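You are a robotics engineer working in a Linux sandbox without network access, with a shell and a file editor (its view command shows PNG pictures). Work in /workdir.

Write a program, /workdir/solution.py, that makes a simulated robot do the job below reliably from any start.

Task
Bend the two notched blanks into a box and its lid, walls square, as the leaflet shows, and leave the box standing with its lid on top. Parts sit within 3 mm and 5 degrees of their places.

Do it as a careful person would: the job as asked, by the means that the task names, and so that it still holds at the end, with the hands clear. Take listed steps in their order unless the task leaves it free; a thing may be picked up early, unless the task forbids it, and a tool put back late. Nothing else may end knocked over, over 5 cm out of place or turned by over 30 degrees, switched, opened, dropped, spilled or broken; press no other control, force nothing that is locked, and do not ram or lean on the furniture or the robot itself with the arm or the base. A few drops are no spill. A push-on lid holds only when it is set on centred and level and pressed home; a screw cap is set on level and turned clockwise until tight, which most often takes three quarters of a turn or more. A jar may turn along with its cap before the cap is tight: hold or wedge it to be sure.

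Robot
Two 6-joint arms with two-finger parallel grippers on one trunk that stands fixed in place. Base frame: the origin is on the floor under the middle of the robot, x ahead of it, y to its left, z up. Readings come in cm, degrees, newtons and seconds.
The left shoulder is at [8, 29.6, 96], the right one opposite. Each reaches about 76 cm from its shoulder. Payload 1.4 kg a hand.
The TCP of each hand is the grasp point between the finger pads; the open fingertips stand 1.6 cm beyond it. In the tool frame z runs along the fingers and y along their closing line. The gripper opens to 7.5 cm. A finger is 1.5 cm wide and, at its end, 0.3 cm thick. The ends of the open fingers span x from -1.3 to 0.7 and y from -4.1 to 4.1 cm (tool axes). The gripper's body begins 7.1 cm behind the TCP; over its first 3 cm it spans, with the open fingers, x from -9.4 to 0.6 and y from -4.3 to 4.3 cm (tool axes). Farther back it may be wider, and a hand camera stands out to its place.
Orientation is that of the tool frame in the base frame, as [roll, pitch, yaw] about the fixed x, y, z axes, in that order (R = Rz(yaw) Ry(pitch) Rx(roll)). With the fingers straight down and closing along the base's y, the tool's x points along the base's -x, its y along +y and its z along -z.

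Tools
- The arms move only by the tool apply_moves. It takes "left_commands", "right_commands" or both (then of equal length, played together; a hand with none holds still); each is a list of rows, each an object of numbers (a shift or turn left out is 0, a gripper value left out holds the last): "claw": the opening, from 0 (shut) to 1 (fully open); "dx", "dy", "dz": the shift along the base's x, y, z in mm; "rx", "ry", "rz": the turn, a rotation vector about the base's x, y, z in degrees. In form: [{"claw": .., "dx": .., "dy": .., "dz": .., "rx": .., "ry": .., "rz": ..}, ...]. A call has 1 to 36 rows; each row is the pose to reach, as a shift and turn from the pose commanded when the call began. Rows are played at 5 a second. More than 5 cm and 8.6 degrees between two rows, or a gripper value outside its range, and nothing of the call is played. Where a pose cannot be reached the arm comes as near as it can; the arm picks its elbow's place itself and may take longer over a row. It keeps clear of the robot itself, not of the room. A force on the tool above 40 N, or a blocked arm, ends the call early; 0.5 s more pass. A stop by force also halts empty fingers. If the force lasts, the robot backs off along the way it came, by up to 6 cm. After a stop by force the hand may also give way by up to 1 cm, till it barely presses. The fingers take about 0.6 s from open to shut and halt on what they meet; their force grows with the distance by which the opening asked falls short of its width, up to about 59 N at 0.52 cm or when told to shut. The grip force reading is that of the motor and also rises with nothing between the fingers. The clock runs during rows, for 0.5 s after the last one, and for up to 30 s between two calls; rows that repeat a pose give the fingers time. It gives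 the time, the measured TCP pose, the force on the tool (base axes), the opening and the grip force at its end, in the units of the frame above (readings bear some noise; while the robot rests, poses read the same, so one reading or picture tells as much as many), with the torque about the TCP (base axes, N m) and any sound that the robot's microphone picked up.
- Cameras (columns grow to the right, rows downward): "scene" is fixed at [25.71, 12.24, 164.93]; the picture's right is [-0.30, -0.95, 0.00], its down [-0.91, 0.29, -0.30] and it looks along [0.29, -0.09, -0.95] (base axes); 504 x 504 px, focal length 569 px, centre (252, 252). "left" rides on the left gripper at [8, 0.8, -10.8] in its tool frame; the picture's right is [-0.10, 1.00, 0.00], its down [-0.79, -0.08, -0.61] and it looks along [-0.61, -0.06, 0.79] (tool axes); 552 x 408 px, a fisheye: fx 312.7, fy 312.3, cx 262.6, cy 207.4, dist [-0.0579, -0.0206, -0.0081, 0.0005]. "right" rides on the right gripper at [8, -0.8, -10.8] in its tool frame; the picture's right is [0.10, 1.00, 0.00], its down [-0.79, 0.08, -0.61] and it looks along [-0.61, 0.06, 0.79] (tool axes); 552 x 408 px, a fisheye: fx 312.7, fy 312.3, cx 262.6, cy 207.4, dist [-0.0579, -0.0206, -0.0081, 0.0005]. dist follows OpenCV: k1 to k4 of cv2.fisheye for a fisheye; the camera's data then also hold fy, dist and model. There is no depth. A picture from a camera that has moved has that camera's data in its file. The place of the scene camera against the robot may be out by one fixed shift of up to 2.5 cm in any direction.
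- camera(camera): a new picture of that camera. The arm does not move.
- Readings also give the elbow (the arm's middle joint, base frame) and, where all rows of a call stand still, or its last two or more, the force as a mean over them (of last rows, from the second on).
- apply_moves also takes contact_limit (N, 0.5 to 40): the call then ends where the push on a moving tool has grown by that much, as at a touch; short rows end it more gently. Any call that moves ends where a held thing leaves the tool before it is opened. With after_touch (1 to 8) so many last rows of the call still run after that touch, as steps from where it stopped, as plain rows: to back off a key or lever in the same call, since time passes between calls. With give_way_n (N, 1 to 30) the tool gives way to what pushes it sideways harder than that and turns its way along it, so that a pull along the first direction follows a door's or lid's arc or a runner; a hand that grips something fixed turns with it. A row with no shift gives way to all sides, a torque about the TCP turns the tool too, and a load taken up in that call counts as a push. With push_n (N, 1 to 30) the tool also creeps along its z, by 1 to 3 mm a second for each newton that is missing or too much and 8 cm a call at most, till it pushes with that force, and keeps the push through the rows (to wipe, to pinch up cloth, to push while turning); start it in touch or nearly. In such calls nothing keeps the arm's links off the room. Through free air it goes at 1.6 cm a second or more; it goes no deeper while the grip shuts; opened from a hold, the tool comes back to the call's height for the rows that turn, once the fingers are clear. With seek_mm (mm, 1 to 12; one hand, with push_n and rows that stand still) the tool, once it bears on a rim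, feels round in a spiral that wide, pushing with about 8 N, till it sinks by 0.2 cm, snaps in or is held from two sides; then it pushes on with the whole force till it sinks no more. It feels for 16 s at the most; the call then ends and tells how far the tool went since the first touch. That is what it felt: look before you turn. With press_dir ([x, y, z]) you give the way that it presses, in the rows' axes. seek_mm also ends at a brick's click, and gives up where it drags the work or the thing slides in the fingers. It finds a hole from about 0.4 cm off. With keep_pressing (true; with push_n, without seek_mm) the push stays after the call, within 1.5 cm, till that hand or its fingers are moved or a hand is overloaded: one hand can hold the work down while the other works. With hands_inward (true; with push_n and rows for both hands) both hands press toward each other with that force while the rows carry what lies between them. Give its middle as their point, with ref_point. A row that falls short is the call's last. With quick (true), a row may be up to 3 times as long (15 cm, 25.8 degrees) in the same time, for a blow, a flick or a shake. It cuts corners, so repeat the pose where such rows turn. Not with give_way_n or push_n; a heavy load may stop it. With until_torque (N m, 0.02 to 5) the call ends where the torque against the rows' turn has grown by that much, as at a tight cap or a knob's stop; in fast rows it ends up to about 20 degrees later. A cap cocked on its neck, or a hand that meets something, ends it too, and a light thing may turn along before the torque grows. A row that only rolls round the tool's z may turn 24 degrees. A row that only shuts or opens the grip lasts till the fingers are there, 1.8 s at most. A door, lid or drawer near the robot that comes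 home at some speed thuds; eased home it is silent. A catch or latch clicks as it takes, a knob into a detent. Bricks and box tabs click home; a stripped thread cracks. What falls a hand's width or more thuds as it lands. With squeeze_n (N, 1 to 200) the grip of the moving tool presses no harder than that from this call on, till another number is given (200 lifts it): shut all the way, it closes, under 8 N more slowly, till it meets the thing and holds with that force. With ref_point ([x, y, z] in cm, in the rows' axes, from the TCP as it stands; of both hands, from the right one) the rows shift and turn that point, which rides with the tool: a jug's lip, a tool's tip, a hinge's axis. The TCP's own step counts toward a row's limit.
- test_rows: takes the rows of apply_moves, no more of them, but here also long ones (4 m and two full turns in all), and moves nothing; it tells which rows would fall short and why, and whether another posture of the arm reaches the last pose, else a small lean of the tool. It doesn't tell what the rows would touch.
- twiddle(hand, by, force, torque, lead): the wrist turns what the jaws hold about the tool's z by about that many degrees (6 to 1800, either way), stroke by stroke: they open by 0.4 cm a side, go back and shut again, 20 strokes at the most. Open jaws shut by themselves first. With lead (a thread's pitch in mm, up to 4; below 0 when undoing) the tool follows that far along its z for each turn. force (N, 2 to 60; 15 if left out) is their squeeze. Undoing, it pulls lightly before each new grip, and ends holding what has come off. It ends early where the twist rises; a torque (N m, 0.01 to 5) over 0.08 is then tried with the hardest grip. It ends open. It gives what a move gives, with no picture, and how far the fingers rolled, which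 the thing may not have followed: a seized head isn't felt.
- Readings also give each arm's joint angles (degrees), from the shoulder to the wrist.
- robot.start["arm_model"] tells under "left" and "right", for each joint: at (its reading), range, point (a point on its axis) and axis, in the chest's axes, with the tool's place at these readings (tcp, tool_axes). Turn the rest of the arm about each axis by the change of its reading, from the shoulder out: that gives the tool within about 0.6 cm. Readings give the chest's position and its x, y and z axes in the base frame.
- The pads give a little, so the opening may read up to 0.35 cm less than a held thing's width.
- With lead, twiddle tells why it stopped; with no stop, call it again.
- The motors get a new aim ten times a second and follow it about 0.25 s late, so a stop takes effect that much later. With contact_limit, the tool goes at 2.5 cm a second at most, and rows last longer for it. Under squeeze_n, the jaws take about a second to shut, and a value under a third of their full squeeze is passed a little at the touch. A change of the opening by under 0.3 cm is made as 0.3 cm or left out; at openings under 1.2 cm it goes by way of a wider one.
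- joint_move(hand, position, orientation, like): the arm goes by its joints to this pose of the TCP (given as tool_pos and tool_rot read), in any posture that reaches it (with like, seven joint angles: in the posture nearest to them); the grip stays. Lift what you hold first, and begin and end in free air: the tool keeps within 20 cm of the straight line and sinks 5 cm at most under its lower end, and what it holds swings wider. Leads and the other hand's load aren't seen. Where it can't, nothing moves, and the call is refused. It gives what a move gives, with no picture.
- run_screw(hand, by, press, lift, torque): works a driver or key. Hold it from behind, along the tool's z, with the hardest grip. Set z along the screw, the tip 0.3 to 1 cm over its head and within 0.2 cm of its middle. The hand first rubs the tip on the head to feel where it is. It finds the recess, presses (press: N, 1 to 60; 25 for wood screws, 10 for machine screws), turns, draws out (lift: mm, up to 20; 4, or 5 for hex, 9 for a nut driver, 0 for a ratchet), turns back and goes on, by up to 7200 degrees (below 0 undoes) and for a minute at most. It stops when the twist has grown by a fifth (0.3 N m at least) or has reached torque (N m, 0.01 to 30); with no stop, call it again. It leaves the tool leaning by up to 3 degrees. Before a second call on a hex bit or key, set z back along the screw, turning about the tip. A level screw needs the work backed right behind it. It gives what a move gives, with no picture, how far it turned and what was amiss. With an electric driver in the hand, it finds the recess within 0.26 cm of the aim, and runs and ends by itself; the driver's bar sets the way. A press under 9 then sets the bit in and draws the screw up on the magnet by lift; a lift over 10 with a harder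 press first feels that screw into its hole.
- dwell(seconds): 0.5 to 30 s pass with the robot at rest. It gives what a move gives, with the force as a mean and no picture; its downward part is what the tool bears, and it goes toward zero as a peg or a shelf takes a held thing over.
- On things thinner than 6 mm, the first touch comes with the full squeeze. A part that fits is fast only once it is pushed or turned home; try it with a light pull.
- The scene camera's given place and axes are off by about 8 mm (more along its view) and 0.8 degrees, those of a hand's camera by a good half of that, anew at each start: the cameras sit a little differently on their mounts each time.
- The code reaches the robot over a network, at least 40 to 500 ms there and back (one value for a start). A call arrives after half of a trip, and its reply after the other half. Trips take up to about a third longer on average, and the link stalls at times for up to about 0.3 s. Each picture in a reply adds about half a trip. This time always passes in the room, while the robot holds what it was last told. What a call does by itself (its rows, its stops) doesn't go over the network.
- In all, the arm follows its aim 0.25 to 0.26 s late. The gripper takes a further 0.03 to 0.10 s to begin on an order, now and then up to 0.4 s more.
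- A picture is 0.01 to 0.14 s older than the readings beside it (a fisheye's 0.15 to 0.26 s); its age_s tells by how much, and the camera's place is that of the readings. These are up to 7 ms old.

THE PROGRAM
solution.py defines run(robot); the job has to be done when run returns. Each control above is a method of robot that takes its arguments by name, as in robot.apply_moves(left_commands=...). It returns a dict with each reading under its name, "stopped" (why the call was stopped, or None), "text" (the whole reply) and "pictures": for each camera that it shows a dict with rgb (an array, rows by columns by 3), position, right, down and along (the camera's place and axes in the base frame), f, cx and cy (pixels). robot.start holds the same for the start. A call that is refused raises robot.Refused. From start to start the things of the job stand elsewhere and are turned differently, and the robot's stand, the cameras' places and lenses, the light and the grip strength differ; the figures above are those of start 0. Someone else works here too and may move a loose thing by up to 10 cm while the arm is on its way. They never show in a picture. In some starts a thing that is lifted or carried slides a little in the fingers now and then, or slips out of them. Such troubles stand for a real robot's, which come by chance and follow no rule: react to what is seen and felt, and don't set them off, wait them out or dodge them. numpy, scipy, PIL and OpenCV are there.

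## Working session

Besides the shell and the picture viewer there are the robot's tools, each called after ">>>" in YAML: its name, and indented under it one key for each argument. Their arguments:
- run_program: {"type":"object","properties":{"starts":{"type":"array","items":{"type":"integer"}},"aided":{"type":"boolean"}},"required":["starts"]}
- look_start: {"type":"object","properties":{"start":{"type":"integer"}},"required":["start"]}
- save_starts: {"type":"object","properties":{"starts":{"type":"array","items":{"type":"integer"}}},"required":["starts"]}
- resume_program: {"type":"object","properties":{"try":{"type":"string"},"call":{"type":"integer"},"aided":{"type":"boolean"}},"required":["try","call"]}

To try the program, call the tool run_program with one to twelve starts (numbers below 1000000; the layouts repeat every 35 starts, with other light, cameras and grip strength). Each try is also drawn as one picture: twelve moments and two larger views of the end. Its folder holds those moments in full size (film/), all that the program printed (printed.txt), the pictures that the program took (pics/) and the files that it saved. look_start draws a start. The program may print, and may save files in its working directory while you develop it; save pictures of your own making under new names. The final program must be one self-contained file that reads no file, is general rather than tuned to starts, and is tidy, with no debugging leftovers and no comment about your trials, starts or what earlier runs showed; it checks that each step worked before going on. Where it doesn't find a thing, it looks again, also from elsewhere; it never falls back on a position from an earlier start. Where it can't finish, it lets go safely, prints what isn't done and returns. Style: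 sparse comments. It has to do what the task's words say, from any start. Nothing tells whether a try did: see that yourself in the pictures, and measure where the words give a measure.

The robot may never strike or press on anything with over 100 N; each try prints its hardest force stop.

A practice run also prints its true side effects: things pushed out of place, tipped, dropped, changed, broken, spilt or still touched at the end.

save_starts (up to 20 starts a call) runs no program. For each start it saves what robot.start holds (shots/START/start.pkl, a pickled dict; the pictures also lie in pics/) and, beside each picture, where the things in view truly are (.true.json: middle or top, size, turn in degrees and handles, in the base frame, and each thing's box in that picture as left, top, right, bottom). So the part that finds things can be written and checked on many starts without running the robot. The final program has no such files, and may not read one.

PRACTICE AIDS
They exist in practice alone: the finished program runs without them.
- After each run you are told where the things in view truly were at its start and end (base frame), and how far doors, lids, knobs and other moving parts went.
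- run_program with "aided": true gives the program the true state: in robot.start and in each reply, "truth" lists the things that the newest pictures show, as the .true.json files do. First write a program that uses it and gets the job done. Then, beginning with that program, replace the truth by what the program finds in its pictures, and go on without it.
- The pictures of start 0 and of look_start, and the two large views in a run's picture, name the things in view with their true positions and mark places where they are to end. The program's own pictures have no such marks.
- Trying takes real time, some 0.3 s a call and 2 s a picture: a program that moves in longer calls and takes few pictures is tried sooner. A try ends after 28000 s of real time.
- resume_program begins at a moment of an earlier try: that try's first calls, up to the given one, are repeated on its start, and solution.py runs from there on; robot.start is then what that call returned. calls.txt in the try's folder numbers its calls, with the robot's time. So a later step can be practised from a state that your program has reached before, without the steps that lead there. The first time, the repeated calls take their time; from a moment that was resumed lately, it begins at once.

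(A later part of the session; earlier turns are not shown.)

```bash
cd /workdir && cat src/g_job.py
```

```text
# ---------------------------------------------------------------- the job

BACKDROPS = ((33, 28, 93, 10, 0), (36, 26, 89, -5, 50), (32, 23, 90, -18, -10), (36, 24, 89, 10, 0), (32, 30, 90, -10, -70),
             (37, 26, 90, 0, -55), (39, 30, 88, 0, 0), (31, 20, 88, 20, 0))  # the dark fingers only show against a light one
OUTLOOKS = ((35, 17, 93, 0), (38, 14, 90, 25), (33, 24, 95, 30), (40, 20, 95, -20), (29, 15, 92, -10), (36, 28, 91, -35))
GENTLE, FIRM = 14, 25  # newtons of grip; a firm one bends the walls in, unless it is near the floor or the block backs them
DRAG = 1.8  # newtons that slide a block, for each cm of its height


class Job:
    def __init__(self, robot):
        self.rig = Rig(robot)
        self.world = World(self.rig)
        self.left, self.right = self.rig.arms
        self.box, self.lid = self.world.trays
        self.troubles = Trouble, robot.Refused

    def travel(self, arm, T, gap=None):
        if arm.solve(T)[1] < 0:
            raise Trouble(f"the {arm.side} hand cannot reach")
        if (gap or 0) > arm.gap + 1 and self.world.room(arm_spheres(arm, arm.joints, gap)) < 1:  # no room to open the jaws here
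            arm.slide(shift(z=3.5) @ arm.pose)
        done = self.rig.move({arm: arm.aims(plan_route(self.world, arm, T, max(arm.gap, gap or 0))[0])}, gap=gap)
        if done and arm.adrift:
            arm.anchor()
        self.check_grip(arm)
        if not done:
            raise Trouble(f"the {arm.side} arm was stopped on its way")

    def travel_in_turn(self, goals, gap=None):
        """Brings the hands to their goals, first the one that has the clearer route."""
        for arm in sorted(goals, key=lambda arm: len(goals) > 1 and plan_route(self.world, arm, goals[arm], arm.gap)[1]):
            self.travel(arm, goals[arm], gap)

    def park(self, *arms):
        rests = {arm: rest_pose(self.world, arm) for arm in arms}
        self.travel_in_turn({arm: T for arm, T in rests.items() if arm.adrift or norm(between(arm.pose, T)) > 6})

    def calibrate(self):
        """Finds each hand camera's true place on its gripper from the fingers in its picture."""
        mounts = {arm: [] for arm in self.rig.arms}
        for x, y, z, lean, yaw in BACKDROPS:
            todo = [arm for arm in mounts if len(mounts[arm]) < 2]
            if not todo:
                break
            self.rig.move({arm: [shift(x, arm.sign * y, z) @ turn(z=arm.sign * yaw) @ turn(y=-lean) @ DOWN] for arm in todo}, step=3, gap=7.5)
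            for arm in todo:
                view = self.world.picture(arm.side)
                arm.given_mount = inv(arm.reading) @ view.pose
                mount = find_mount(view, arm.given_mount, arm.gap)
                if mount is not None:
                    mounts[arm].append(between(arm.given_mount, mount))
        for arm, found in mounts.items():
            if not found:
                raise Trouble(f"the {arm.side} camera does not see its fingers")
            note('mount', *found)  # dev
            arm.mount = nudge(arm.given_mount, np.mean(found, 0))

    def survey(self):
        """Looks over the bench with the empty hands until each part that lies there has been seen twice."""
        world, taken = self.world, []
        arms = [arm for arm in self.rig.arms if world.load(arm) is None]
        seen = {tray: 0 for tray in world.trays if tray.holder is None}
        for k, (x, y, z, yaw) in enumerate(OUTLOOKS):
            x += max([np.clip(tray.pose[0, 3] - 48, 0, 10) for tray in seen if tray.vacated is not None and seen[tray] < 2], default=0)
            y -= 12 * (len(arms) < 2)
            self.travel_in_turn({arm: shift(x, 4 + arm.sign * y, z) @ turn(z=-arm.sign * yaw) @ turn(y=-12) @ DOWN for arm in arms}, 0)
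            views = {arm: world.view(arm) for arm in arms}
            for tray in seen:
                if tray.seat is not None and not k:
                    world.loosen(tray, yaw=2, xy=0.5)
                if k == 3 and not seen[tray] and tray.vacated is None and tray.folded:
                    tray.lose()
                for arm in [] if tray.lost else arms[::1 if tray is self.box else -1]:
                    if tray is self.box and world.covered:
                        seen[tray] = 2 * (seen[self.lid] > 0)
                    elif tray.seat is not None and world.observe(arm, views[arm], tray, 0.7):
                        seen[tray] += 1
                    elif seen[tray] < 2 and tray.vacated is None and (k or tray.seat is None) and world.find(arm, views[arm], tray):
                        seen[tray] = 1
                if seen[tray] < min(k, 2) and tray.vacated is not None and world.find_fallen(views, taken[-2:], tray, 4 + 3 * k):
                    seen[tray] = 1 + (k > 2 and seen[tray] > 0)
            for arm in arms:
                views[arm].pose = arm.pose @ arm.mount
            taken += views.values()
            if k and min(seen.values(), default=2) >= 2 and (world.baulk is not None or world.find_baulk(taken)):
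                return world.find_room(taken)
        raise Trouble("not found: " + (" and ".join(tray.name for tray in seen if seen[tray] < 2) or "the timber behind the blanks"))

    def hover(self, tray, poses_of, gap=0.0, away=UP):
        """Brings the hands to just short of the poses that `poses_of` gives for the tray, and looks."""
        world, missed = self.world, 0
        for _ in range(5):
            goals = {arm: frame(away * min(1.2 + 2 * world.doubt(arm, tray) + 2 * missed, 5)) @ T for arm, T in poses_of().items()}
            for arm, T in goals.items():
                self.travel(arm, T, gap)
            ahead = {arm: between(arm.pose, T)[3:] for arm, T in poses_of().items()}
            world.loosen(tray, yaw=0.3, xy=0.05)
            if not any([world.look(arm, tray) for arm in goals]):
                missed += 1
                world.loosen(tray, yaw=3, xy=0.6)
                if missed == 2:
                    break
            elif all(norm(between(arm.pose, T)[3:] - ahead[arm]) < 0.4 for arm, T in poses_of().items()):
                return
        raise Trouble(f"lost sight of the {tray.name}")

    def press(self, pushes, angles, goals, forces, rows=3):
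        """Aims each fingertip at the goal for its flap, with a force that leans a little toward the hinge."""
        normals = {arm: push.normal((angles[arm] + goals[arm]) / 2 + 4) for arm, push in pushes.items()}
        return self.rig.move({arm: [arm.aims(push.pose(goals[arm], push.bias), -forces[arm] * normals[arm], push.tip)]
                              for arm, push in pushes.items()}, rows=rows)

    def follow(self, tray, pushes):
        """Looks while the hands press. Tells how each one touches its flap, and whether it sees the blank lie level."""
        world = self.world
        world.loosen(tray, yaw=0.5, xy=0.1)
        for arm, push in pushes.items():
            world.swing(tray, push.flap, push.progress(arm.pose).angle, 8)
            world.unsettle(arm)
        level = [world.look(arm, tray, 0.75 * (push.flap in ENDS)) for arm, push in pushes.items()]
        for push in pushes.values():
            if world.flap_doubt(tray)[push.flap] < 2.5:
                push.reached = min(push.reached, tray.angles[push.flap] + 3)
        touches = {arm: push.progress(arm.pose) for arm, push in pushes.items()}
        for arm, t in touches.items(): note('   ', arm.side[0], 'at', float(t.angle), 'r', float(t.lever), 'hold', float(t.hold), t.stray[:2].round(1), 'F', (pushes[arm].axes(t.angle) @ (arm.force @ tray.pose[:3, :3])).round(), '|', told(tray) if arm is self.right or len(pushes) == 1 else tray.angles.round())  # dev
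        return touches, level

    def touch_flaps(self, tray, pushes):
        """Sets both fingertips on their flaps. On steep end walls they start near the hinge, as the first one
        to touch tips the blank, and the other wall would rise past a fingertip at its rim."""
        paths = {}
        for arm, push in pushes.items():
            angle = tray.angles[push.flap]
            high = -0.35 * tray.wall * (push.flap in ENDS and tray.angles[ENDS].max() > 58)
            start, *path = (push.pose(angle, off) for off in (vec(high, 0, 0.4), vec(high, 0, -0.2), -0.25 * UP))
            arm.slide(start)
            arm.settle(start)
            paths[arm] = arm.aims(np.array(path[not high:]))
        self.rig.move(paths, rows=3)

    def stroke(self, tray, pushes):
        """Bends the flaps on in steps, as long as the fingertips stay in place. Tells whether they got there."""
        angle = {arm: tray.angles[push.flap] for arm, push in pushes.items()}
        force = {arm: min(0.7 * push.needed(angle[arm]), 20) for arm, push in pushes.items()}
        goal, slipped, done, history, there = dict(angle), [], False, [], 0
        unheld = len(pushes) == 2 and all(push.flap in ENDS for push in pushes.values())
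        self.touch_flaps(tray, pushes)
        for step in range(24):
            if not self.press(pushes, angle, goal, force, rows=3 if step else 5):
                break
            touches, level = self.follow(tray, pushes)
            if unheld and not any(level) and max(angle.values()) > 50:
                tray.tippy = True
                break
            strayed, stride = False, np.clip(190 / max(force.values()), 7, 14)
            for arm, push in pushes.items():
                touch, normal, most = touches[arm], push.normal(touches[arm].angle), tray.bearable[push.flap]
                felt, needed = arm.force @ normal, push.force_at(touch.lever)
                slipped += [arm] * int(touch.hold < 0)
                strayed |= touch.hold < 0.2 or abs(touch.stray[0]) > tray.wall / 3
                strayed |= needed > min(1.6 * push.needed(touch.angle), 1.1 * most) and touch.angle < push.end - 5 or felt > 35
                back = 0.6 * np.clip(touch.stray - np.clip(touch.stray, -0.08, 0.08), -0.6, 0.6)
                push.bias = np.clip(push.bias - back, (np.clip((touch.angle - 80) / 35, -1, 0), -1, -1), 1)
                more = np.clip(0.5 * np.radians(goal[arm] - touch.angle) * touch.lever * (normal @ arm.stiffness(arm.joints) @ normal), -3, 3)
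                if not step or touch.angle < min(angle[arm] + 3, goal[arm] - 5):
                    more, stride = max(more, 2, 0.2 * force[arm] * (not step)), min(stride, 9)
                force[arm] += min(more, 1.5 * needed + 3 - felt, most - felt, most + 4 - force[arm])
                angle[arm] = touch.angle
                if push.flap in ENDS and step > 2 and felt > needed + 1 and touch.angle < min(7, max(t.angle for t in touches.values()) - 8):
                    tray.resting, strayed = push.flap, True
                if felt > 0.7 * needed:
                    push.reached = max(push.reached, touch.angle)
            behind = [angle[arm] for arm, push in pushes.items() if angle[arm] < min(push.end - 5, 74)]
            there = 0 if behind else there + 1
            done = not slipped and there > all(push.heavy and push.flap in LONG for push in pushes.values())  # a low wall is easily misread
            history.append(sum(angle.values()))
            stalled = step > 6 and history[-1] < history[-5] + 5
            if done or strayed or stalled:
                tray.bearable = np.minimum(tray.bearable + 1.2 * (stalled and not done), 33)
                break
            goal = {arm: max(min(min(behind, default=90) + stride, push.end + 2), angle[arm]) for arm, push in pushes.items()}
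        home = done and all(push.end == 90 for push in pushes.values())
        if home:
            self.press_home(pushes, force, touches)
            touches, level = self.follow(tray, pushes)
            done = home = all(76 < touch.angle < 102 and touch.hold > 0 for touch in touches.values()) and (all(level) or not unheld)
            tray.pressings[[push.flap for push in pushes.values()]] += home
            tray.tippy |= not home
        if not slipped and all(push.flap in ENDS and angle[arm] > 60 for arm, push in pushes.items()):
            self.back_off(pushes)
        else:
            self.let_up(pushes, angle, slipped)
        for arm, push in pushes.items():
            self.world.swing(tray, push.flap, *((88.5, 3) if home else (angle[arm], 7 if done else 18)))
            self.world.unsettle(arm, fresh=True)
        self.world.loosen(tray, yaw=2, xy=0.4)
        return done

    def let_up(self, pushes, angles, slipped):
        """Takes the fingers off the flaps by way of the rims, as a tip that has dug in would lift the blank.
        One that has slipped off backs out along itself."""
        paths = {}
        for arm, push in pushes.items():
            way, _, off = push.axes(min(angles[arm], 90)) @ push.tray.pose[:3, :3].T
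            past = way * np.clip(push.progress(arm.pose).hold + 0.5, 0.5, 1.3)
            beside = frame(np.outer((1.3, 1.8), off) + past * (1, 1, 0)) @ arm.pose
            far = 0.8 + 0.5 * (self.world.room(arm_spheres(arm, arm.solve(beside)[0], 0), push.tray) > 0.3).sum()
            steps = np.array([0 * UP, past + 0.4 * off, past + 0.4 * off, past + far * off, (far + 0.2) * off + 0.7 * push.tray.wall * UP])
            height = apply(inv(push.tray.pose) @ arm.pose, FINGER_SKIN)[:, 2].min() + push.tray.block_height
            steps[:, 2] = np.maximum(steps[:, 2], min(0.4 - height, 0))
            paths[arm] = arm.aims(frame(-vec(0, 1.8, 1.8, 1.8, 4)[:, None] * arm.pose[:3, 2] if arm in slipped else steps) @ arm.pose)
        self.rig.move(paths, rows=3)

    def back_off(self, pushes):
        """Draws the fingers straight back from steep walls. A tip that has dug in lags behind; leant further out, it comes free."""
        pressed = {arm: arm.pose for arm in pushes}
        out = {arm: push.tray.pose[:3, :3] @ OUTWARD[push.flap] for arm, push in pushes.items()}
        self.rig.move({arm: [arm.aims(T), arm.aims(frame(1.2 * out[arm]) @ T)] for arm, T in pressed.items()}, rows=4)
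        for arm, push in pushes.items():
            note('    lag', arm.side, float((apply(arm.aim, push.tip) - apply(arm.reading, push.tip)) @ out[arm]), arm.force, told(push.tray))  # dev
            if (apply(arm.aim, push.tip) - apply(arm.reading, push.tip)) @ out[arm] > 0.8:
                tip = frame(apply(pressed[arm], push.tip))
                leans = tip @ frame(R=rot(np.outer(range(0, 25, 3), np.cross(UP, out[arm])))) @ inv(tip) @ pressed[arm]
                room = self.world.room(arm_spheres(arm, arm.solve(leans)[0], 0), push.tray)
                leans = leans[room >= min(room[0], 0.5)]
                self.rig.move({arm: arm.aims(np.r_[leans, frame(np.outer((0, 1.2), out[arm])) @ leans[-1]])}, rows=2)
        self.rig.move({arm: [arm.aims(frame(0.8 * out[arm] + 0.7 * push.tray.wall * UP) @ arm.pose)] for arm, push in pushes.items()}, rows=3)

    def press_home(self, pushes, force, touches):
        """Presses the end walls against the block, with more than the force that bends them."""
        wanted = {arm: min(1.2 * push.force_at(touches[arm].lever) + 4, 7.3 * push.tray.wall, 21) for arm, push in pushes.items()}
< truncated lines 235-400 >
...ay.pose = spots[costs.argmin()]
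        arm.jaws(7.5)
        arm.slide(shift(z=7) @ arm.pose)

    def see_grip(self, arm):
        """Measures how the tray sits in the fingers, where it may have slid or swung; tells whether it was seen."""
        world = self.world
        tray, view = world.load(arm), world.view(arm)
        world.loosen(tray, 2, 2, 0.25, 0.25)
        fit = world.match(arm, view, tray)[0]
        swung = arm.pose @ turn(y=np.arange(-60, 61, 12)) @ tray.seat if fit.share < 0.75 else []
        return world.choose({arm: view}, tray, swung, (5, 5, 0.8, 0.8), 0.7, 1.3 * fit.merit + 5) or world.observe(arm, view, tray)

    def clasp(self, arm, tray, grip, force):
        self.straddle(arm, tray, grip)
        arm.jaws(0, force)
        note('  grasp', round(arm.gap * 100), self.rig.state[arm.side + '_finger_force'], arm.force, told(tray))  # dev
        excess = arm.gap - 2 * tray.reach[LEFT]
        if not -0.08 < excess < 0.7:
            self.withdraw(arm, tray)
            if -0.3 < excess < 0 and tray.folded and tray.vacated is None:  # the bare block
                tray.lose()
            for flap in LONG if excess > 0 and not tray.formed else ():  # the walls may still slant
                self.world.swing(tray, flap, 70, 15)
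            raise Trouble(f"the {arm.side} hand missed the {tray.name}")

    def grasp(self, arm, tray, grip):
        self.clasp(arm, tray, grip, GENTLE if grip[2, 2] > 0 else FIRM)
        self.world.hand_over(tray, arm)

    def pick(self, tray, arm, grip):
        """Lifts the tray clear. Its walls drag on the block, and it would jam if the wrist gave way to that."""
        self.park(self.rig.other(arm))
        self.grasp(arm, tray, grip)
        start, top, pull = arm.pose, apply(tray.pose, tray.hull())[:, 2].max(), 3
        for rise in np.arange(0.3, tray.wall + 2.2, 0.6):
            if not self.rig.move({arm: [arm.aims(shift(z=rise) @ start, pull * UP, tray.seat[:3, 3])]}, rows=2):
                break
            pull = np.clip(-arm.force[2], 1.5, 9)
            note('    lift', float(rise), between(start, arm.pose), arm.force @ tray.pose[:3, :3], told(tray)[20:])  # dev
        for _ in range(4):
            self.check_grip(arm)
            self.see_grip(arm)
            clear = apply(tray.pose, tray.hull())[:, 2].min() - top
            note('  picked', float(clear), slant(tray.pose), arm.force, told(tray))  # dev
            if clear > 0.6:
                return
            arm.slide(frame(-1.2 * np.sign(tray.pose[2, 0]) * tray.pose[:3, 0] * (1, 1, 0)) @ arm.pose)  # unhooks the low end
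            arm.slide(shift(z=1.5 - clear) @ arm.pose, 0.4)
        self.lower(arm, 8)
        self.release(arm, tray)
        raise Trouble(f"the {tray.name} does not come free")

    def lower(self, arm, depth, force=5):
        """Goes down until something bears the hand; tells whether it did within that depth."""
        for _ in range(int(depth / 0.25) + 1):
            if not self.rig.move({arm: [shift(z=-0.25) @ arm.aim]}) or arm.force[2] > force:
                self.check_grip(arm)
                return True
        return False

    def release(self, arm, tray):
        self.world.hand_over(tray, None)
        self.withdraw(arm, tray)

    def set_down(self, tray, spot):
        arm, world = tray.holder, self.world
        self.park(self.rig.other(arm))
        self.travel(arm, shift(z=2.5) @ spot @ inv(tray.seat))
        self.see_grip(arm)
        arm.slide(shift(z=1) @ spot @ inv(tray.seat))
        arm.settle(shift(z=1) @ spot @ inv(tray.seat), 0.15)
        self.check_grip(arm)
        if not self.lower(arm, 3.5):
            raise Trouble(f"nothing bears the {tray.name}")
        note('  landed', arm.force, between(spot, tray.pose), told(tray))  # dev
        world.hand_over(tray, None)
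        world.place(tray, frame([*tray.pose[:2, 3], spot[2, 3]], spot[:3, :3]), 0.3, 3, 0.6, 0.4)
        self.withdraw(arm, tray)
        if not world.look(arm, tray):
            self.survey()
        note('  set down', tray.pose[:3, 3], heading(tray.pose), told(tray))  # dev

    def move_aside(self, tray):
        """Stands the tray on a free part of the bench, the same side up."""
        if tray.holder is None:
            self.pick(tray, *plan_carrying(self.world, tray)[:2])
        self.set_down(tray, plan_carrying(self.world, tray)[2])

    def turn_over(self, tray):
        """One hand passes the tray to the other, which sets it down the other way up."""
        if tray.holder is None:
            self.pick(tray, *plan_turn(self.world, tray)[:2])
        giver, give, meet, take, spot = plan_turn(self.world, tray)
        taker = self.rig.other(giver)
        note('turn', giver.side, meet[:3, 3], spot[:3, 3], heading(spot))  # dev
        self.park(taker)
        self.travel(giver, meet @ give)
        self.see_grip(giver)
        self.grasp(taker, tray, take)
        self.withdraw(giver, tray)
        self.park(giver)
        self.check_grip(taker)
        self.see_grip(taker)
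        self.set_down(tray, spot)

    def feel_side(self, tray):
        """Finds out which side of a fallen tray is up, by whether the shut fingers sink into it."""
        arm, grip = plan_feeling(self.world, tray)
        self.park(self.rig.other(arm))
        self.hover(tray, lambda: {arm: tray.pose @ grip})
        arm.slide(tray.pose @ grip)
        if self.lower(arm, 1.9) == tray.rim_up:
            tray.pose = tray.pose @ tray.face(True)
        tray.side_known = True
        arm.slide(shift(z=4) @ arm.pose)
        note('  felt', tray.name, tray.rim_up, told(tray))  # dev

    def tip_over(self, tray):
        """Pinches a tray that lies on a long wall, and leans it over until it falls flat."""
        arm, grip, leant = plan_tipping(self.world, tray)
        self.park(self.rig.other(arm))
        self.straddle(arm, tray, grip)
        arm.jaws(0, GENTLE / 2)
        arm.slide(shift(z=2) @ arm.pose)
        arm.slide(leant @ grip)
        arm.jaws(tray.wall + 1.5)
        arm.slide(arm.pose @ shift(z=-tray.grip_depth - 2))
        tray.pose = leant
        tray.lose()
        self.retreat()
        self.survey()

    def shove(self, tray):
        """Pushes a tray out of a place where the open jaws have no room."""
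        arm, start, end, move = plan_shoving(self.world, tray)
        self.park(self.rig.other(arm))
        self.travel(arm, shift(z=4) @ start, 0)
        arm.slide(start)
        arm.settle(start, 0.2)
        arm.slide(end)
        arm.settle(end, 0.2)
        arm.slide(shift(z=4) @ arm.pose)
        tray.pose = move @ tray.pose
        self.world.loosen(tray, yaw=8, xy=1)
        if not self.world.on_bench(tray):
            tray.lose()
        note('  shoved', arm.side, move[:3, 3], told(tray))  # dev
        self.retreat()
        self.survey()

    def free(self, tray):
        """Gets a fallen tray to lie flat where it can be gripped, with its side known."""
        world = self.world
        for _ in range(5):
            flat = slant(tray.pose) < 50
            if flat and not tray.side_known and can(plan_feeling, world, tray):
                self.feel_side(tray)
            if flat and tray.side_known and can(plan_gripping, world, tray):
                return
            if not flat and can(plan_tipping, world, tray):
                self.tip_over(tray)
            else:
                self.shove(tray)
        raise Trouble(f"the {tray.name} does not lie flat and free")

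    def orient(self, tray, rim_up):
        """Gets a tray to lie, or to hang in a hand, with the wanted side up."""
        if tray.holder is None and tray.vacated is not None:
            self.free(tray)
        if tray.rim_up != rim_up:
            self.turn_over(tray)

    def cover(self):
        """Hooks one corner of the tilted lid over the box, and draws the box along while levelling the lid."""
        world, box, lid = self.world, self.box, self.lid
        if lid.holder is None:
            self.pick(lid, *plan_covering(world)[:2])
        arm, _, way, steps = plan_covering(world)
        self.park(self.rig.other(arm))

        def hand(step):
            return lid_seat(box.pose @ way, box) @ step @ inv(lid.seat)

        seen = []
        for step in steps[:len(APPROACH)]:
            self.travel(arm, hand(step))
            self.see_grip(arm)
            world.loosen(box, yaw=0.5, xy=0.1)
            seen.append(world.look(arm, box))
            note('  over', seen, world.doubt(arm, box), told(lid)[20:42], told(box)[20:42])  # dev
            if not any(seen) and len(seen) == 2:
                raise Trouble("lost sight of the box")
        for step in steps[len(APPROACH):]:
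            arm.slide(hand(step), 0.4)
            arm.settle(hand(step), 0.1, 2)
            self.check_grip(arm)
            note('  entry', between(hand(step), arm.pose), arm.force.round(), told(lid)[20:42], told(box)[20:42])  # dev
        home = hand(np.eye(4))[2, 3]
        for x, y, yaw in ((0, 0, 0), (0.3, 0.3, 2), (-0.3, 0.3, -2), (-0.3, -0.3, 2), (0.3, -0.3, -2)):
            self.rig.move({arm: [nudge(arm.aim, vec(0, 0, yaw, x, y, 0.3))]})
            self.lower(arm, 3)
            note('  home', float(arm.pose[2, 3] - home), told(lid), told(box))  # dev
            if arm.pose[2, 3] < home + 0.75:
                break
        else:
            arm.slide(shift(z=4) @ arm.pose, 0.4)
            raise Trouble("the lid does not go on")
        self.release(arm, lid)
        world.close_box()

    # ---- the whole

    @property
    def box_stands(self):
        box = self.box
        return box.holder is None and box.side_known and box.rim_up and self.world.on_bench(box)

    @property
    def lid_is_on(self):
        rise = self.lid.pose[2, 3] - self.box.pose[2, 3] - self.box.wall
        note('  lid on?', float(rise), slant(self.lid.pose), told(self.lid))  # dev
        return self.box_stands and self.world.covered and not self.lid.rim_up and slant(self.lid.pose) < 4 and abs(rise) < 0.9

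    def bend_long_walls(self, tray):
        """Takes the long walls one stage further."""
        if tray.angles[LONG].min() < STEEP + 3:
            self.fold(tray, LONG)
        else:
            self.squeeze(tray)

    def make_room(self):
        """Gets the lid's blank from under the box's flap: by bending its long walls, and if need be by moving it then."""
        for _ in range(10):
            if not self.world.crowded:
                return
            if self.lid.angles[LONG].min() < SQUARE:
                self.bend_long_walls(self.lid)
            else:
                self.slew(self.lid, aside=True)
        raise Trouble("the lid is in the way of the box's wall")

    def form(self, tray):
        """Bends the long walls, then the end walls, for which the block is turned so that both hands get behind them."""
        for _ in range(16):
            if tray.angles[LONG].min() < SQUARE:
                self.bend_long_walls(tray)
            elif tray.resting is not None:
                self.recentre(tray)
            elif tray.open_ends:
                if not tray.crosswise:
                    self.slew(tray)
                if tray.tippy and tray.angles[ENDS].min() >= HALFWAY[FAR] - 15:
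                    self.fold_held(tray, min(tray.open_ends, key=lambda flap: tray.angles[flap]))
                else:
                    self.fold(tray, ENDS)
            else:
                note('formed', tray.name, tray.angles.round(1), told(tray))  # dev
                tray.formed = True
                return
        raise Trouble(f"the walls of the {tray.name} are not square")

    def assemble(self):
        world, box, lid = self.world, self.box, self.lid

        def handy(pose):
            return rate_covering(world, pose @ BOTH_WAYS)[0].min() < 20

        if (lid.holder is not None or world.covered) and not (self.box_stands and handy(box.pose)):
            self.move_aside(lid)
            self.survey()
        if not self.box_stands:
            self.orient(box, True)
        if not self.box_stands:
            self.move_aside(box)
        self.orient(lid, False)
        if not handy(box.pose):
            self.orient(box, True)
            self.move_aside(box if can(plan_carrying, world, box) and handy(plan_carrying(world, box)[2]) else lid)
        self.cover()
        self.survey()
        if not self.lid_is_on:
            raise Trouble("the lid is not down on the box")

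    def work(self):
        if any(arm.mount is None for arm in self.rig.arms):
            self.calibrate()
        self.survey()
        self.make_room()
        for tray in self.world.trays:
            note(tray.name, tray.pose[:3, 3], heading(tray.pose), tray.angles.round())  # dev
            if not tray.formed:
                self.form(tray)
            if tray.vacated is None and tray.home is not None and tray.crosswise:
                self.slew(tray)
        if not self.lid_is_on:
            self.assemble()
        self.park(*self.rig.arms)

    def retreat(self):
        for arm in self.rig.arms:
            with suppress(Trouble):
                self.check_grip(arm)
            if arm.pose[2, 3] < self.world.bench + 12:
                arm.slide(shift(z=3) @ arm.pose)
        with suppress(Trouble):
            self.park(*[arm for arm in self.rig.arms if self.world.load(arm) is None])
        for arm in self.rig.arms:  # one arm may bar the other's way
            with suppress(Trouble):
                self.park(arm)
        self.park(*self.rig.arms)

    def give_up(self):
        """Puts down what the hands hold: on a free spot, or else on its block."""
        for tray in self.world.trays:
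            arm = tray.holder
            with suppress(*self.troubles):
                if arm is not None:
                    self.set_down(tray, plan_carrying(self.world, tray)[2])
            with suppress(*self.troubles):
                if tray.holder is not None:
                    self.travel(arm, frame(tray.block[:3, 3] + 8 * UP) @ turn(y=-12) @ DOWN)
                    self.lower(arm, 13)
                    self.release(arm, tray)
        with suppress(*self.troubles):
            self.retreat()

    def run(self):
        for attempt in range(12):
            try:
                if attempt:
                    self.retreat()
                self.work()
                return print("Done: the box stands with its lid on.")
            except self.troubles as trouble:
                print(f"Looking again: {trouble}.")
                note('TROUBLE', trouble, told(self.box), '|', told(self.lid))  # dev
        self.give_up()
        unbent = [f"the walls of the {tray.name} are not all bent square" for tray in self.world.trays if tray.angles.min() < 85]
        print("Not done:", "; ".join(unbent + ["the lid is not seen to be on the standing box"]))


def run(robot):
    Job(robot).run()
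```

```bash
cd /workdir && sed -n 232,402p src/g_job.py
```

```text
    def press_home(self, pushes, force, touches):
        """Presses the end walls against the block, with more than the force that bends them."""
        wanted = {arm: min(1.2 * push.force_at(touches[arm].lever) + 4, 7.3 * push.tray.wall, 21) for arm, push in pushes.items()}
        square = dict.fromkeys(pushes, 90)
        self.press(pushes, square, square, {arm: min(force[arm], wanted[arm] - 4) for arm in pushes}, rows=4)
        for _ in range(14):
            short = {arm: wanted[arm] - arm.force @ push.normal(90) for arm, push in pushes.items()}
            note('    home', [round(float(v)) for v in wanted.values()], [round(float(v), 1) for v in short.values()], told(list(pushes.values())[0].tray))  # dev
            extra = {arm: arm.yielding(arm.joints, -np.clip(0.6 * short[arm], -1.5, 1.5) * push.normal(90), push.tip) for arm, push in pushes.items()}
            if max(short.values()) < 1 or not self.rig.move({arm: [arm.chain(arm.solve(arm.aim)[0] + extra[arm])[0]] for arm in pushes}, rows=2):
                break

    def fold(self, tray, flaps):
        pushes = plan_fold(self.world, tray, flaps)
        self.park(*pushes)
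        self.hover(tray, lambda: {arm: push.pose(tray.angles[push.flap]) for arm, push in pushes.items()})
        done = self.stroke(tray, pushes)
        note('  bent', done, told(tray), tray.angles.round(), *[p.bias[:2] for p in pushes.values()])  # dev
        if not done or flaps is ENDS:
            self.park(*pushes)
            self.survey()

    def fold_held(self, tray, flap):
        """Presses one end wall home while the other hand keeps the floor from tipping."""
        arm, push, hold = plan_held_fold(self.world, tray, flap)
        holder = self.rig.other(arm)
        self.park(arm, holder)
        self.hover(tray, lambda: {holder: tray.pose @ hold, arm: push.pose(tray.angles[flap])})
        self.lower(holder, 6, HOLD)
        note('  holding', holder.force, between(tray.pose @ hold, holder.pose), told(tray))  # dev
        self.world.unsettle(holder)
        done = self.stroke(tray, {arm: push})
        holder.slide(shift(z=3) @ holder.pose)
        self.world.unsettle(holder, fresh=True)
        note('  bent held', done, told(tray), tray.angles.round())  # dev
        self.park(arm, holder)
        self.survey()

    def straddle(self, arm, tray, grip):
        """Brings the open jaws over the tray."""
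        axis = 1 + np.abs(grip[1:3, 2]).argmax()
        away = -np.sign(grip[axis, 2]) * tray.pose[:3, axis]
        self.hover(tray, lambda: {arm: frame(away * tray.grip_depth) @ tray.pose @ grip}, 7.5, away)
        before = frame(away * (tray.grip_depth + 0.5)) @ tray.pose @ grip
        arm.slide(before)
        arm.settle(before)
        if not arm.slide(tray.pose @ grip, 0.6) or between(arm.pose, tray.pose @ grip)[3:] @ away < -0.8:
            arm.slide(before)
            raise Trouble(f"the fingers met the {tray.name}")
        arm.settle(tray.pose @ grip, 0.12, 1)

    def withdraw(self, arm, tray):
        """Opens the jaws and backs out past the tray's walls."""
        arm.jaws(7.5)
        way = tray.pose[:3, 2]
        arm.slide(frame(-np.sign(way @ arm.pose[:3, 2]) * way * (tray.wall + 1.5)) @ arm.pose)

    def squeeze(self, tray):
        """Presses the long walls square between the jaws. Both fingers have to meet their walls at once,
        and bear down on them while they slant, or the blank rolls off its block."""
        world, width, deepest = self.world, 2 * tray.reach[LEFT], min(tray.wall, 3)
        out = 1 / np.tan(np.radians(np.clip(tray.angles[LONG], 45, 89)))
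        arm, grip = plan_visit(world, tray, *grips_on(tray, False, deepest - 0.3, np.arange(-5, 5.1), 24))
        grip = shift(z=-apply(grip, FINGER_SKIN)[:, 2].min() - 0.4) @ grip
        self.park(self.rig.other(arm))
        for play in (7.5 - width, 1.1, 0.7):
            even = play / 2 * (out[0] - out[1]) / out.sum()
            safe = np.clip(even, 0.25 - play / 2, play / 2 - 0.25)
            if play > 1.1:
                self.straddle(arm, tray, shift(y=safe) @ grip)
            else:
                arm.slide(tray.pose @ shift(y=safe) @ grip)
                arm.jaws(width + play)
            if tray.angles[LONG].min() < STEEP:
                return self.withdraw(arm, tray)
            bears = self.lower(arm, deepest - 0.7)
            note('  bear', bears, play, float(apply(inv(tray.pose) @ arm.pose, FINGER_SKIN)[:, 2].min()), tray.angles[LONG], arm.force, told(tray))  # dev
            if bears:
                break
        self.rig.move({arm: [tray.pose @ shift(y=2 * (even - safe), z=-0.9 * bears) @ inv(tray.pose) @ arm.aim]}, rows=2)
        note('  bear+', arm.force, told(tray))  # dev
        height = arm.pose[2, 3]
        arm.jaws(0)
        rode_up = arm.pose[2, 3] > height + 0.3  # the fingertips have slid up the walls to the hinges
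        if -0.4 < arm.gap - width < -0.025 and not rode_up:  # one side of the floor has lifted, so the walls are askew
            note('  askew', round(100 * arm.gap), told(tray))  # dev
            self.withdraw(arm, tray)
            arm.jaws(width - 1.4)
            self.lower(arm, 5, 24)
            note('  flat', arm.force, told(tray))  # dev
            arm.slide(tray.pose @ shift(z=deepest + 0.5) @ grip)
            arm.jaws(7.5)
            arm.slide(tray.pose @ grip)
            arm.jaws(0)
        square = abs(arm.gap - width - 0.03) < 0.14 and not rode_up
        note('  squeezed', round(100 * arm.gap), self.rig.state[arm.side + '_finger_force'], arm.force, told(tray))  # dev
        self.withdraw(arm, tray)
        world.loosen(tray, yaw=2, xy=0.3)
        for flap in LONG:
            world.swing(tray, flap, *((90, 2) if square else (tray.angles[flap], 15)))
        world.look(arm, tray)
        if not square:
            self.survey()
        if rode_up and tray.angles[LONG].min() < PUSHED_TO[LEFT]:
            self.fold(tray, LONG)

    def slew(self, tray, aside=False):
        """Takes blank and block between the jaws and turns them on the bench."""
        tray.home = tray.pose if tray.home is None else tray.home
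        arm, grip, moves = plan_slewing(self.world, tray, aside)
        self.park(self.rig.other(arm))
        self.clasp(arm, tray, grip, FIRM)
        held = inv(tray.pose) @ arm.pose
        for move in moves:
            if not np.allclose(move, np.eye(4)):
                goal, drag = tray.pose @ move, DRAG * tray.block_height * np.sign(move[1, 3]) * tray.pose[:3, 1]
                self.rig.move({arm: arm.aims(line(arm.pose, goal @ held, 0.6), drag)})
                reached = inv(goal) @ arm.pose @ inv(held)
                tray.pose = goal @ shift(y=reached[1, 3]) @ turn(z=heading(reached))
                arm.slide(tray.pose @ held)
                arm.settle(tray.pose @ held, 0.1, 2)
                note('  slewed', between(np.eye(4), reached), arm.force, arm.gap, tray.pose[:2, 3], told(tray))  # dev
        self.withdraw(arm, tray)
        self.world.loosen(tray, yaw=4, xy=0.5, z=0.1)
        if not self.world.look(arm, tray):
            self.survey()
        note('  slewn', tray.pose[:3, 3], heading(tray.pose), told(tray))  # dev

    def recentre(self, tray):
        """Slides the blank along its block until the flap that lay on the block overhangs again."""
        way, tray.resting = frame(0.9 * OUTWARD[tray.resting]), None
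        arm, grip = plan_visit(self.world, tray, *grips_on(tray, False, tray.grip_depth, (0,)))
        self.park(self.rig.other(arm))
        self.clasp(arm, tray, grip, GENTLE)
        goal = tray.pose @ way @ inv(tray.pose) @ arm.pose
        arm.slide(goal, 0.3)
        arm.settle(goal, 0.1)
        tray.pose = tray.pose @ way
        self.withdraw(arm, tray)
        self.world.loosen(tray, yaw=2, xy=0.4)
        self.world.look(arm, tray)
        note('  recentred', told(tray))  # dev

    # ---- carrying

    def check_grip(self, arm):
        """Notices a tray that has slipped out, or has turned in the fingers; that one is laid down."""
        tray = self.world.load(arm)
        if tray is None or arm.gap > 2 * tray.reach[LEFT] - 0.8:
            return
        self.world.hand_over(tray, None)
        tray.lose()
        arm.jaws(0, GENTLE)
        arm.jaws(0, GENTLE)  # a gentle grip closes slowly
        if arm.gap > 1.5:
            self.lay_down(arm, tray)
        arm.jaws(7.5)
        raise Trouble(f"the {tray.name} slipped in the {arm.side} hand")

    def lay_down(self, arm, tray):
        """Lowers whatever is in the hand until the bench bears it, at the nearest free spot."""
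        world = self.world
        tray.pose = shift(z=50) @ tray.pose
        spots, cost = free_spots(world, tray, False)
        hands = shift(z=8) @ spots @ turn(y=-10) @ DOWN
        costs = cost + rate_poses(world, arm, hands, None) + norm((hands - arm.pose)[:, :2, 3]) / 10
        self.travel(arm, hands[costs.argmin()])
        self.lower(arm, 7 + tray.wall)
        tray.pose = spots[costs.argmin()]
        arm.jaws(7.5)
        arm.slide(shift(z=7) @ arm.pose)
```

```bash
cd /workdir && cat src/d_tray.py; cat runs/094_start31/printed.txt | head -30
```

```text
# ---------------------------------------------------------------- the blanks

SHEET = 0.07
FAR, LEFT, NEAR, RIGHT = range(4)
LONG, ENDS = [LEFT, RIGHT], [NEAR, FAR]
STEEP, SQUARE = 51, 86.5  # the jaws slide off walls that are less than steep
OUTWARD = np.array([(1, 0, 0), (0, 1, 0), (-1, 0, 0), (0, -1, 0)], float)
HINGE = np.cross(UP, OUTWARD)


class Tray:
    """A blank: its floor is the x-y plane of `pose`, and its four flaps fold toward -z."""

    def __init__(self, name, length, width, wall, block_height):
        self.name, self.wall, self.block_height = name, wall, block_height
        self.reach = vec(length, width, length, width) / 2
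        self.span = vec(width, length, width, length) / 2
        self.angles = np.zeros(4)
        self.seat = self.holder = self.vacated = self.home = None
        self.resting = None  # the end flap that lies on the block, after the blank has shifted along it
        self.side_known, self.lost, self.formed = True, False, False
        self.pressings = np.zeros(4)  # how often each wall has been pressed against the block
        self.tippy = wall < 3  # whether its floor has to be held down while an end wall is pressed home
        self.torque = 6.8 * self.span  # N cm that bend each flap, about
        self.bearable = np.minimum(2.4 * self.span * wall, 33)  # newtons; pressed harder, a fingertip digs in
        self.grip_depth = 0.4 + 0.6 * wall
        rows = []
        for i, span in enumerate(self.span):
            for u in np.arange(0.25 - span, span - 0.2, 0.25):
                rows += [(i, u, wall, 0), (i, u, 0, 2)]
            rows += [(i, s * span, r, s) for r in np.arange(0.3, wall - 0.15, 0.2) for s in (-1, 1)]
        rows = np.array(sorted(rows, key=lambda row: (row[0], row[3])))
        self.flap, self.u, self.r = rows[:, 0].astype(int), rows[:, 1], rows[:, 2]
        self.kind = rows[:, 3].astype(int)
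        self.edge = 4 * self.flap + self.kind + 1

    @property
    def pose(self):
        return self.seat if self.holder is None else self.holder.pose @ self.seat

    @pose.setter
    def pose(self, T):
        self.seat = T if self.holder is None else inv(self.holder.pose) @ T

    @property
    def folded(self):
        return self.angles.min() > 80

    @property
    def open_ends(self):
        return [flap for flap in ENDS if not self.pressings[flap] or self.angles[flap] < SQUARE - 2 * self.pressings[flap]]

    @property
    def crosswise(self):
        return abs(abs(heading(self.pose)) - 90) < 33

    @property
    def rim_up(self):
        """In a hand: whether its rim would be up with the fingers pointing down."""
        return self.seat[2, 2] < 0 if self.holder is None else self.seat[2, 2] > 0

    @property
    def block(self):
        """The pose of the top of its forming block."""
        return self.pose if self.vacated is None else self.vacated

    def lose(self):
        """It has left its block and may have come to rest in any way."""
        self.vacated, self.side_known, self.lost = self.block, False, True

    def face(self, rim):
        """The frame of its floor or of its rim, with z pointing away from the tray."""
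        return shift(z=-self.wall) @ turn(x=180) if rim else np.eye(4)

    def axes(self, angles):
        """Each flap's direction from its hinge, and its outer normal."""
        c, s = np.cos(np.radians(angles))[:, None], np.sin(np.radians(angles))[:, None]
        return c * OUTWARD - s * UP, s * OUTWARD + c * UP

    def points(self, angles):
        i = self.flap
        return self.reach[i, None] * OUTWARD[i] + self.u[:, None] * HINGE[i] + self.r[:, None] * self.axes(angles)[0][i]

    def plates(self, angles):
        """Middle and half sides of the floor and the flaps."""
        way = self.axes(angles)[0] * self.wall / 2
        return [(0 * UP, self.reach[0] * OUTWARD[0], self.reach[1] * OUTWARD[1])] + [
            (self.reach[i] * OUTWARD[i] + way[i], way[i], self.span[i] * HINGE[i]) for i in range(4)]

    def hull(self):
        """Points all over the folded tray, in its own frame."""
        return cuboid((-self.reach[0], self.reach[0]), (-self.reach[1], self.reach[1]), (-self.wall, 0))

    def block_plates(self):
        x, y, z = (self.reach[0] - 0.1) * OUTWARD[0], (self.reach[1] - 0.1) * OUTWARD[1], UP * (self.block_height / 2 - 0.05)
        middle = -UP * (self.block_height / 2 + 0.05)
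        return [(middle + s * n, a, b) for n, a, b in ((x, y, z), (y, x, z), (z, x, y)) for s in (-1, 1)]


def placed(T, plates):
    return [(apply(T, c), T[:3, :3] @ a, T[:3, :3] @ b) for c, a, b in plates]


def blocked(Q, plates, slack):
    """Which of these points, in camera axes, lie behind one of the plates."""
    hit, distance = np.zeros(len(Q), bool), np.linalg.norm(Q, axis=1)
    for c, a, b in plates:
        n = unit(np.cross(a, b))
        t = (c @ n) / (Q @ n + 1e-9)
        X = t[:, None] * Q - c
        hit |= ((t > 0) & ((1 - t) * distance > 0.35) & (np.abs(X @ unit(a)) < np.linalg.norm(a) + slack)
                & (np.abs(X @ unit(b)) < np.linalg.norm(b) + slack))
    return hit


def visible_edges(view, tray, T, angles, others):
    """The tray's edge samples that the view shows: index, thickness offset, pixel, outward normal."""
    X = inv(view.pose) @ T
    i, kind = tray.flap, tray.kind
    way, face = (v[i] for v in tray.axes(angles))
    fold, side = (kind == 2)[:, None], (np.abs(kind) == 1)[:, None]
    Q = apply(X, tray.points(angles))
    sight = unit(-Q) @ X[:3, :3]
    along = np.where(side, way, HINGE[i])
    outward = np.where(fold, unit(face + UP), np.where(side, kind[:, None] * HINGE[i], way))
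    across = np.cross(along, sight)
    across *= np.sign((across * outward).sum(1))[:, None]
    extra = SHEET / 2 * np.where(fold, face + UP, face * np.sign((face * across).sum(1))[:, None])
    Q = Q + extra @ X[:3, :3].T
    u, n = view.normals(Q, along @ X[:3, :3].T)
    n *= np.sign(((view.pixels(Q + 0.01 * across @ X[:3, :3].T) - u) * n).sum(1))[:, None]
    seen = view.shows(u, norm(Q)) & (np.abs((along * sight).sum(1)) < 0.93)
    seen &= ~side[:, 0] | (not tray.folded) | (angles[i] < 80) | (np.maximum((sight * face).sum(1), (sight * outward).sum(1)) > 0.05)
    seen &= (kind != 2) | ((angles[i] > 25) & (np.maximum(sight[:, 2], (sight * face).sum(1)) > 0.05))
    seen &= (kind != 0) | tray.folded | ((sight * face).sum(1) > 0.15)  # seen edge on, a rim is mistaken for its fold
    seen &= ~blocked(Q, placed(X, tray.plates(angles)), -0.02) & ~blocked(Q, placed(inv(view.pose), others), 0.1)
    return np.flatnonzero(seen), extra[seen], u[seen], n[seen]


def edge_strength(view, u, n, steps):
    """How strongly brightness and colour change at each step along the normals."""
    line = u[:, None] + n[:, None] * np.r_[steps[0] - 0.5, steps, steps[-1] + 0.5][:, None]
    grey, warmth = sample(view.grey, line), sample(view.warmth, line)
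    light = np.abs(grey[:, 2:] - grey[:, :-2]) / (grey.mean(1, keepdims=True) + 25)
    return light + np.maximum(warmth[:, 2:] - warmth[:, :-2], 0)


def misses(view, tray, T, angles, edges):
    """How the samples move along their normals as the tray's pose and angles change."""
    index, extra, u, n = edges

    def across(d):
        Q = apply(inv(view.pose) @ nudge(T, d), tray.points(angles + d[6:])[index] + extra)
        return (view.pixels(Q) * n).sum(1)

    return slopes(across, 10)[1]


def rough_fits(view, tray, spread, others):
    """Changes of pose and angles, drawn from their spread, that lay many samples on edges."""
    edges = visible_edges(view, tray, tray.pose, tray.angles, others)
    if len(edges[0]) < 25:
        return []
    J, root = misses(view, tray, tray.pose, tray.angles, edges), np.linalg.cholesky(spread)
    steps, rng, fits = np.arange(-60, 60.1, 0.5), np.random.default_rng(0), []
    strength = np.minimum(edge_strength(view, edges[2], edges[3], steps), 0.15).astype("f4")
    wide = np.sqrt(((J @ root) ** 2).sum(1).mean())
    for blur in (0.6, 0.25):
        z = 1.3 * rng.standard_normal((600, 10))
        for shrink in (1, 0.6, 0.35, 0.2, 0.1):
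            width = 2 * max(1, blur * shrink * wide)
            soft = cv2.GaussianBlur(cv2.dilate(strength, np.ones((1, 2 * int(width / 2) + 1))), (0, 1), width / 2)
            at = np.clip(np.round(z @ (J @ root).T * 2).astype(int) + 120, 0, 240)
            best = z[np.argsort((z * z).sum(1) * 0.0005 - soft[np.arange(len(J)), at].mean(1))[:15]]
            z = np.vstack([best, np.repeat(best, 39, 0) + 0.5 * shrink * rng.standard_normal((585, 10))])
        fits.append(root @ z[0])
    return fits


def swung_flaps(view, tray, x, doubt, others):
    """The change x with each doubtful flap swung to where its edges show best."""
    x, steps = x.copy(), np.arange(-1.5, 1.6, 0.5)
    for flap in np.flatnonzero(doubt > 4):
        scores = {}
        for angle in range(0, 94, 3):
            x[6 + flap] = change = angle - tray.angles[flap]
            if abs(change) < 4 * doubt[flap]:
                index, _, u, n = visible_edges(view, tray, nudge(tray.pose, x), tray.angles + x[6:], others)
                own = (tray.flap[index] == flap) & (tray.kind[index] != 2)
                strength = edge_strength(view, u[own], n[own], steps).max(1)
                scores[change] = (np.minimum(strength / 0.05, 2) - 1).sum() - 0.5 * (change / doubt[flap]) ** 2
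        x[6 + flap] = max(scores, key=scores.get, default=0)
    return x


class Fit(namedtuple("Fit", "merit change information share count")):
    """A change of pose and angles, the picture's information about it, and the share and number
    of the visible samples that found an edge."""

    def __gt__(self, other):
        return self.merit > other.merit


def fit_tray(view, tray, spread, others, x, reaches=(7, 5, 4, 3, 2, 2, 1.5)):
    """Lays the tray's edges on the picture's, beginning with the change x."""
    prior = inv(spread)
    for reach in reaches:
        pose, angles = nudge(tray.pose, x), tray.angles + x[6:]
        edges = index, _, u, n = visible_edges(view, tray, pose, angles, others)
        if len(index) < 25:
            return Fit(0.0, x, np.zeros((10, 10)), 0.0, 0)
        steps = np.arange(-reach - 0.5, reach + 0.51, 0.5)
        close = (tray.edge[index, None] == tray.edge[index]) & (np.abs(index[:, None] - index) <= 2)
        strength = close @ edge_strength(view, u, n, steps) / close.sum(1, keepdims=True)
        inner = (tray.kind[index, None] == 2) & (steps < -0.7) & (reach < 3)  # a fold shows as two edges; the outer one counts
        off, height = peaks(np.sqrt(strength) * np.exp(-0.25 * (steps / (reach + 1)) ** 2 - 0.5 * inner), steps)
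        clear = (height > 0.17) & (np.abs(off) < reach + 0.2)
        trust = clear * np.minimum(height / 0.3, 1) ** 2
        # Samples on one edge share their errors, so a long edge counts for less than its length.
        trust = trust / (0.15 + 0.08 * np.bincount(tray.edge[index], trust, 16)[tray.edge[index]])
        J, d = misses(view, tray, pose, angles, edges), np.zeros(10)
        for scale in (0.6, 0.35, 0.25, 0.25):
            w = trust / (1 + ((J @ d - off) / max(scale * reach, 0.5)) ** 2)
            information = J.T @ (J * w[:, None])
            d = np.linalg.solve(information + prior, J.T @ (w * off) - prior @ x)
        x = x + d
    thickness = SHEET * view.data["f"] / norm(apply(pose, tray.points(angles)[index]) - view.pose[:3, 3])
    found = clear & (np.abs(J @ d - off) < np.maximum(0.9, 0.85 * thickness * tray.folded))
    return Fit(found.sum() * found.mean() ** 2 - 0.5 * x @ prior @ x, x, information, found.mean(), int(found.sum()))


def search(view, tray, height):
    """Likely places of the tray's top outline at this height, anywhere on the near part of the bench."""
    cell = 0.3
    X, Y = np.meshgrid(np.arange(12, 78, cell), np.arange(-52, 52, cell), indexing="ij")
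    u = view.project(np.stack([X, Y, X * 0 + height], -1))
    usable = cv2.erode(view.shows(u).astype("u1"), np.ones((5, 5), "u1"))
    light, warmth = (np.gradient(cv2.GaussianBlur(sample(m, u), (0, 0), 1.0)) for m in (np.log(view.grey + 20), view.warmth))
    outline = (tray.kind == 2) == (tray.angles[tray.flap] > 30)
    P = tray.points(tray.angles)[outline]
    normal = np.where((np.abs(tray.kind) == 1)[:, None], tray.kind[:, None] * HINGE[tray.flap], OUTWARD[tray.flap])[outline]
    best = []
    for yaw in range(-90, 90, 4):
        R, score = rot((0, 0, yaw)), 0
        for out in OUTWARD:
            a, b, _ = R @ out
            edge = (np.minimum(np.abs(a * light[0] + b * light[1]) / 0.06, 1)
                    + np.clip((a * warmth[0] + b * warmth[1]) / 0.025, -1, 1)) / 2
            kernel = np.zeros((81, 81), "f4")
            np.add.at(kernel, tuple(np.round(P[normal @ out > 0.5] @ R.T / cell).astype(int).T[:2] + 40), 1 / len(P))
            score = score + cv2.filter2D(np.where(usable, edge, 0.2).astype("f4"), -1, kernel, borderType=cv2.BORDER_CONSTANT)
        k = np.unravel_index(score.argmax(), score.shape)
        best.append((float(score[k]), shift(X[k], Y[k], height) @ turn(z=yaw)))
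    poses = []
    for score, T in sorted(best, key=lambda b: -b[0]):
        if score > 0.3 and all(np.linalg.norm(between(T, other)[3:]) > 2 for other in poses):
            poses.append(T)
    return poses[:3]


def edge_maps(view, reach):
    """For eight directions, how surely an edge of that direction passes near each pixel."""
    light, warmth = (np.stack(np.gradient(m)[::-1], -1) for m in (cv2.GaussianBlur(np.log(view.grey + 20), (0, 0), 0.8), view.warmth))
    steps = [np.abs(light @ n) / 0.03 + np.abs(warmth @ n) / 0.025 for n in turn(z=22.5 * np.arange(8))[:, :2, 1]]
    disc = cv2.getStructuringElement(cv2.MORPH_ELLIPSE, (2 * reach + 1,) * 2)
    edges = [np.clip(steps[k] - 2 * steps[k - 4] - 0.3, 0, 1).astype("f4") for k in range(8)]
    maps = np.stack([cv2.GaussianBlur(cv2.dilate(cv2.blur(edge, (3, 3)), disc), (0, 0), 0.3 + reach / 2) for edge in edges])
    return maps - 0.2 - 0.04 * reach


def rate_outlines(view, maps, tin, half, T):
    """How well the view bears out a tin cuboid with these half sides at each pose."""
    X = inv(view.pose) @ T
    eye, score = inv(X)[:, :3, 3], 0

    def read(image, Q):
        u = np.clip(np.round(view.pixels(Q)), 0, np.array(tin.shape[::-1]) - 1).astype(int)
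        return image(u[..., 1], u[..., 0]) * (view.clear_to[u[..., 1], u[..., 0]] > 2 * norm(Q))

    for a, b, c in ((0, 1, 2), (1, 2, 0), (2, 0, 1)):
        for s, t in ((1, 1), (1, -1), (-1, 1), (-1, -1)):
            seen = (s * eye[:, b] > half[b]) | (t * eye[:, c] > half[c])
            n = int(half[a]) + 1
            P = np.eye(3)[[a, b, c]].T @ np.broadcast_arrays((2 * np.arange(n) + 1) / n - 1, s, t)
            Q = apply(X, P.T * half)
            d = np.diff(view.pixels(Q[:, [0, -1]]), axis=1)
            k = np.round(np.arctan2(d[..., 1], d[..., 0]) * 8 / np.pi).astype(int) % 8
            score = score + seen * read(lambda v, u: maps[k, v, u], Q).sum(1)
    top = apply(T, np.outer(np.linspace(-0.8, 0.8, 5), (half[0], 0, 0))) + 0.6 * UP * (np.abs(T[:, 2, 1:3]) @ half[1:])[:, None, None]
    return score + 2 * read(lambda v, u: tin[v, u], apply(inv(view.pose), top)).sum(1)
Looking again: no clear way to bend an end wall of the lid.
Looking again: no clear way to bend an end wall of the lid.
Looking again: no clear way to bend an end wall of the lid.
Looking again: no clear way to bend an end wall of the lid.
Looking again: no clear way to bend an end wall of the lid.
Looking again: no clear way to bend an end wall of the lid.
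Looking again: no clear way to bend an end wall of the lid.
Looking again: no clear way to bend an end wall of the lid.
Looking again: no clear way to bend an end wall of the lid.
Looking again: no clear way to bend an end wall of the lid.
Looking again: no clear way to bend an end wall of the lid.
Looking again: no clear way to bend an end wall of the lid.
Not done: the lid is not seen to be on the standing box
```

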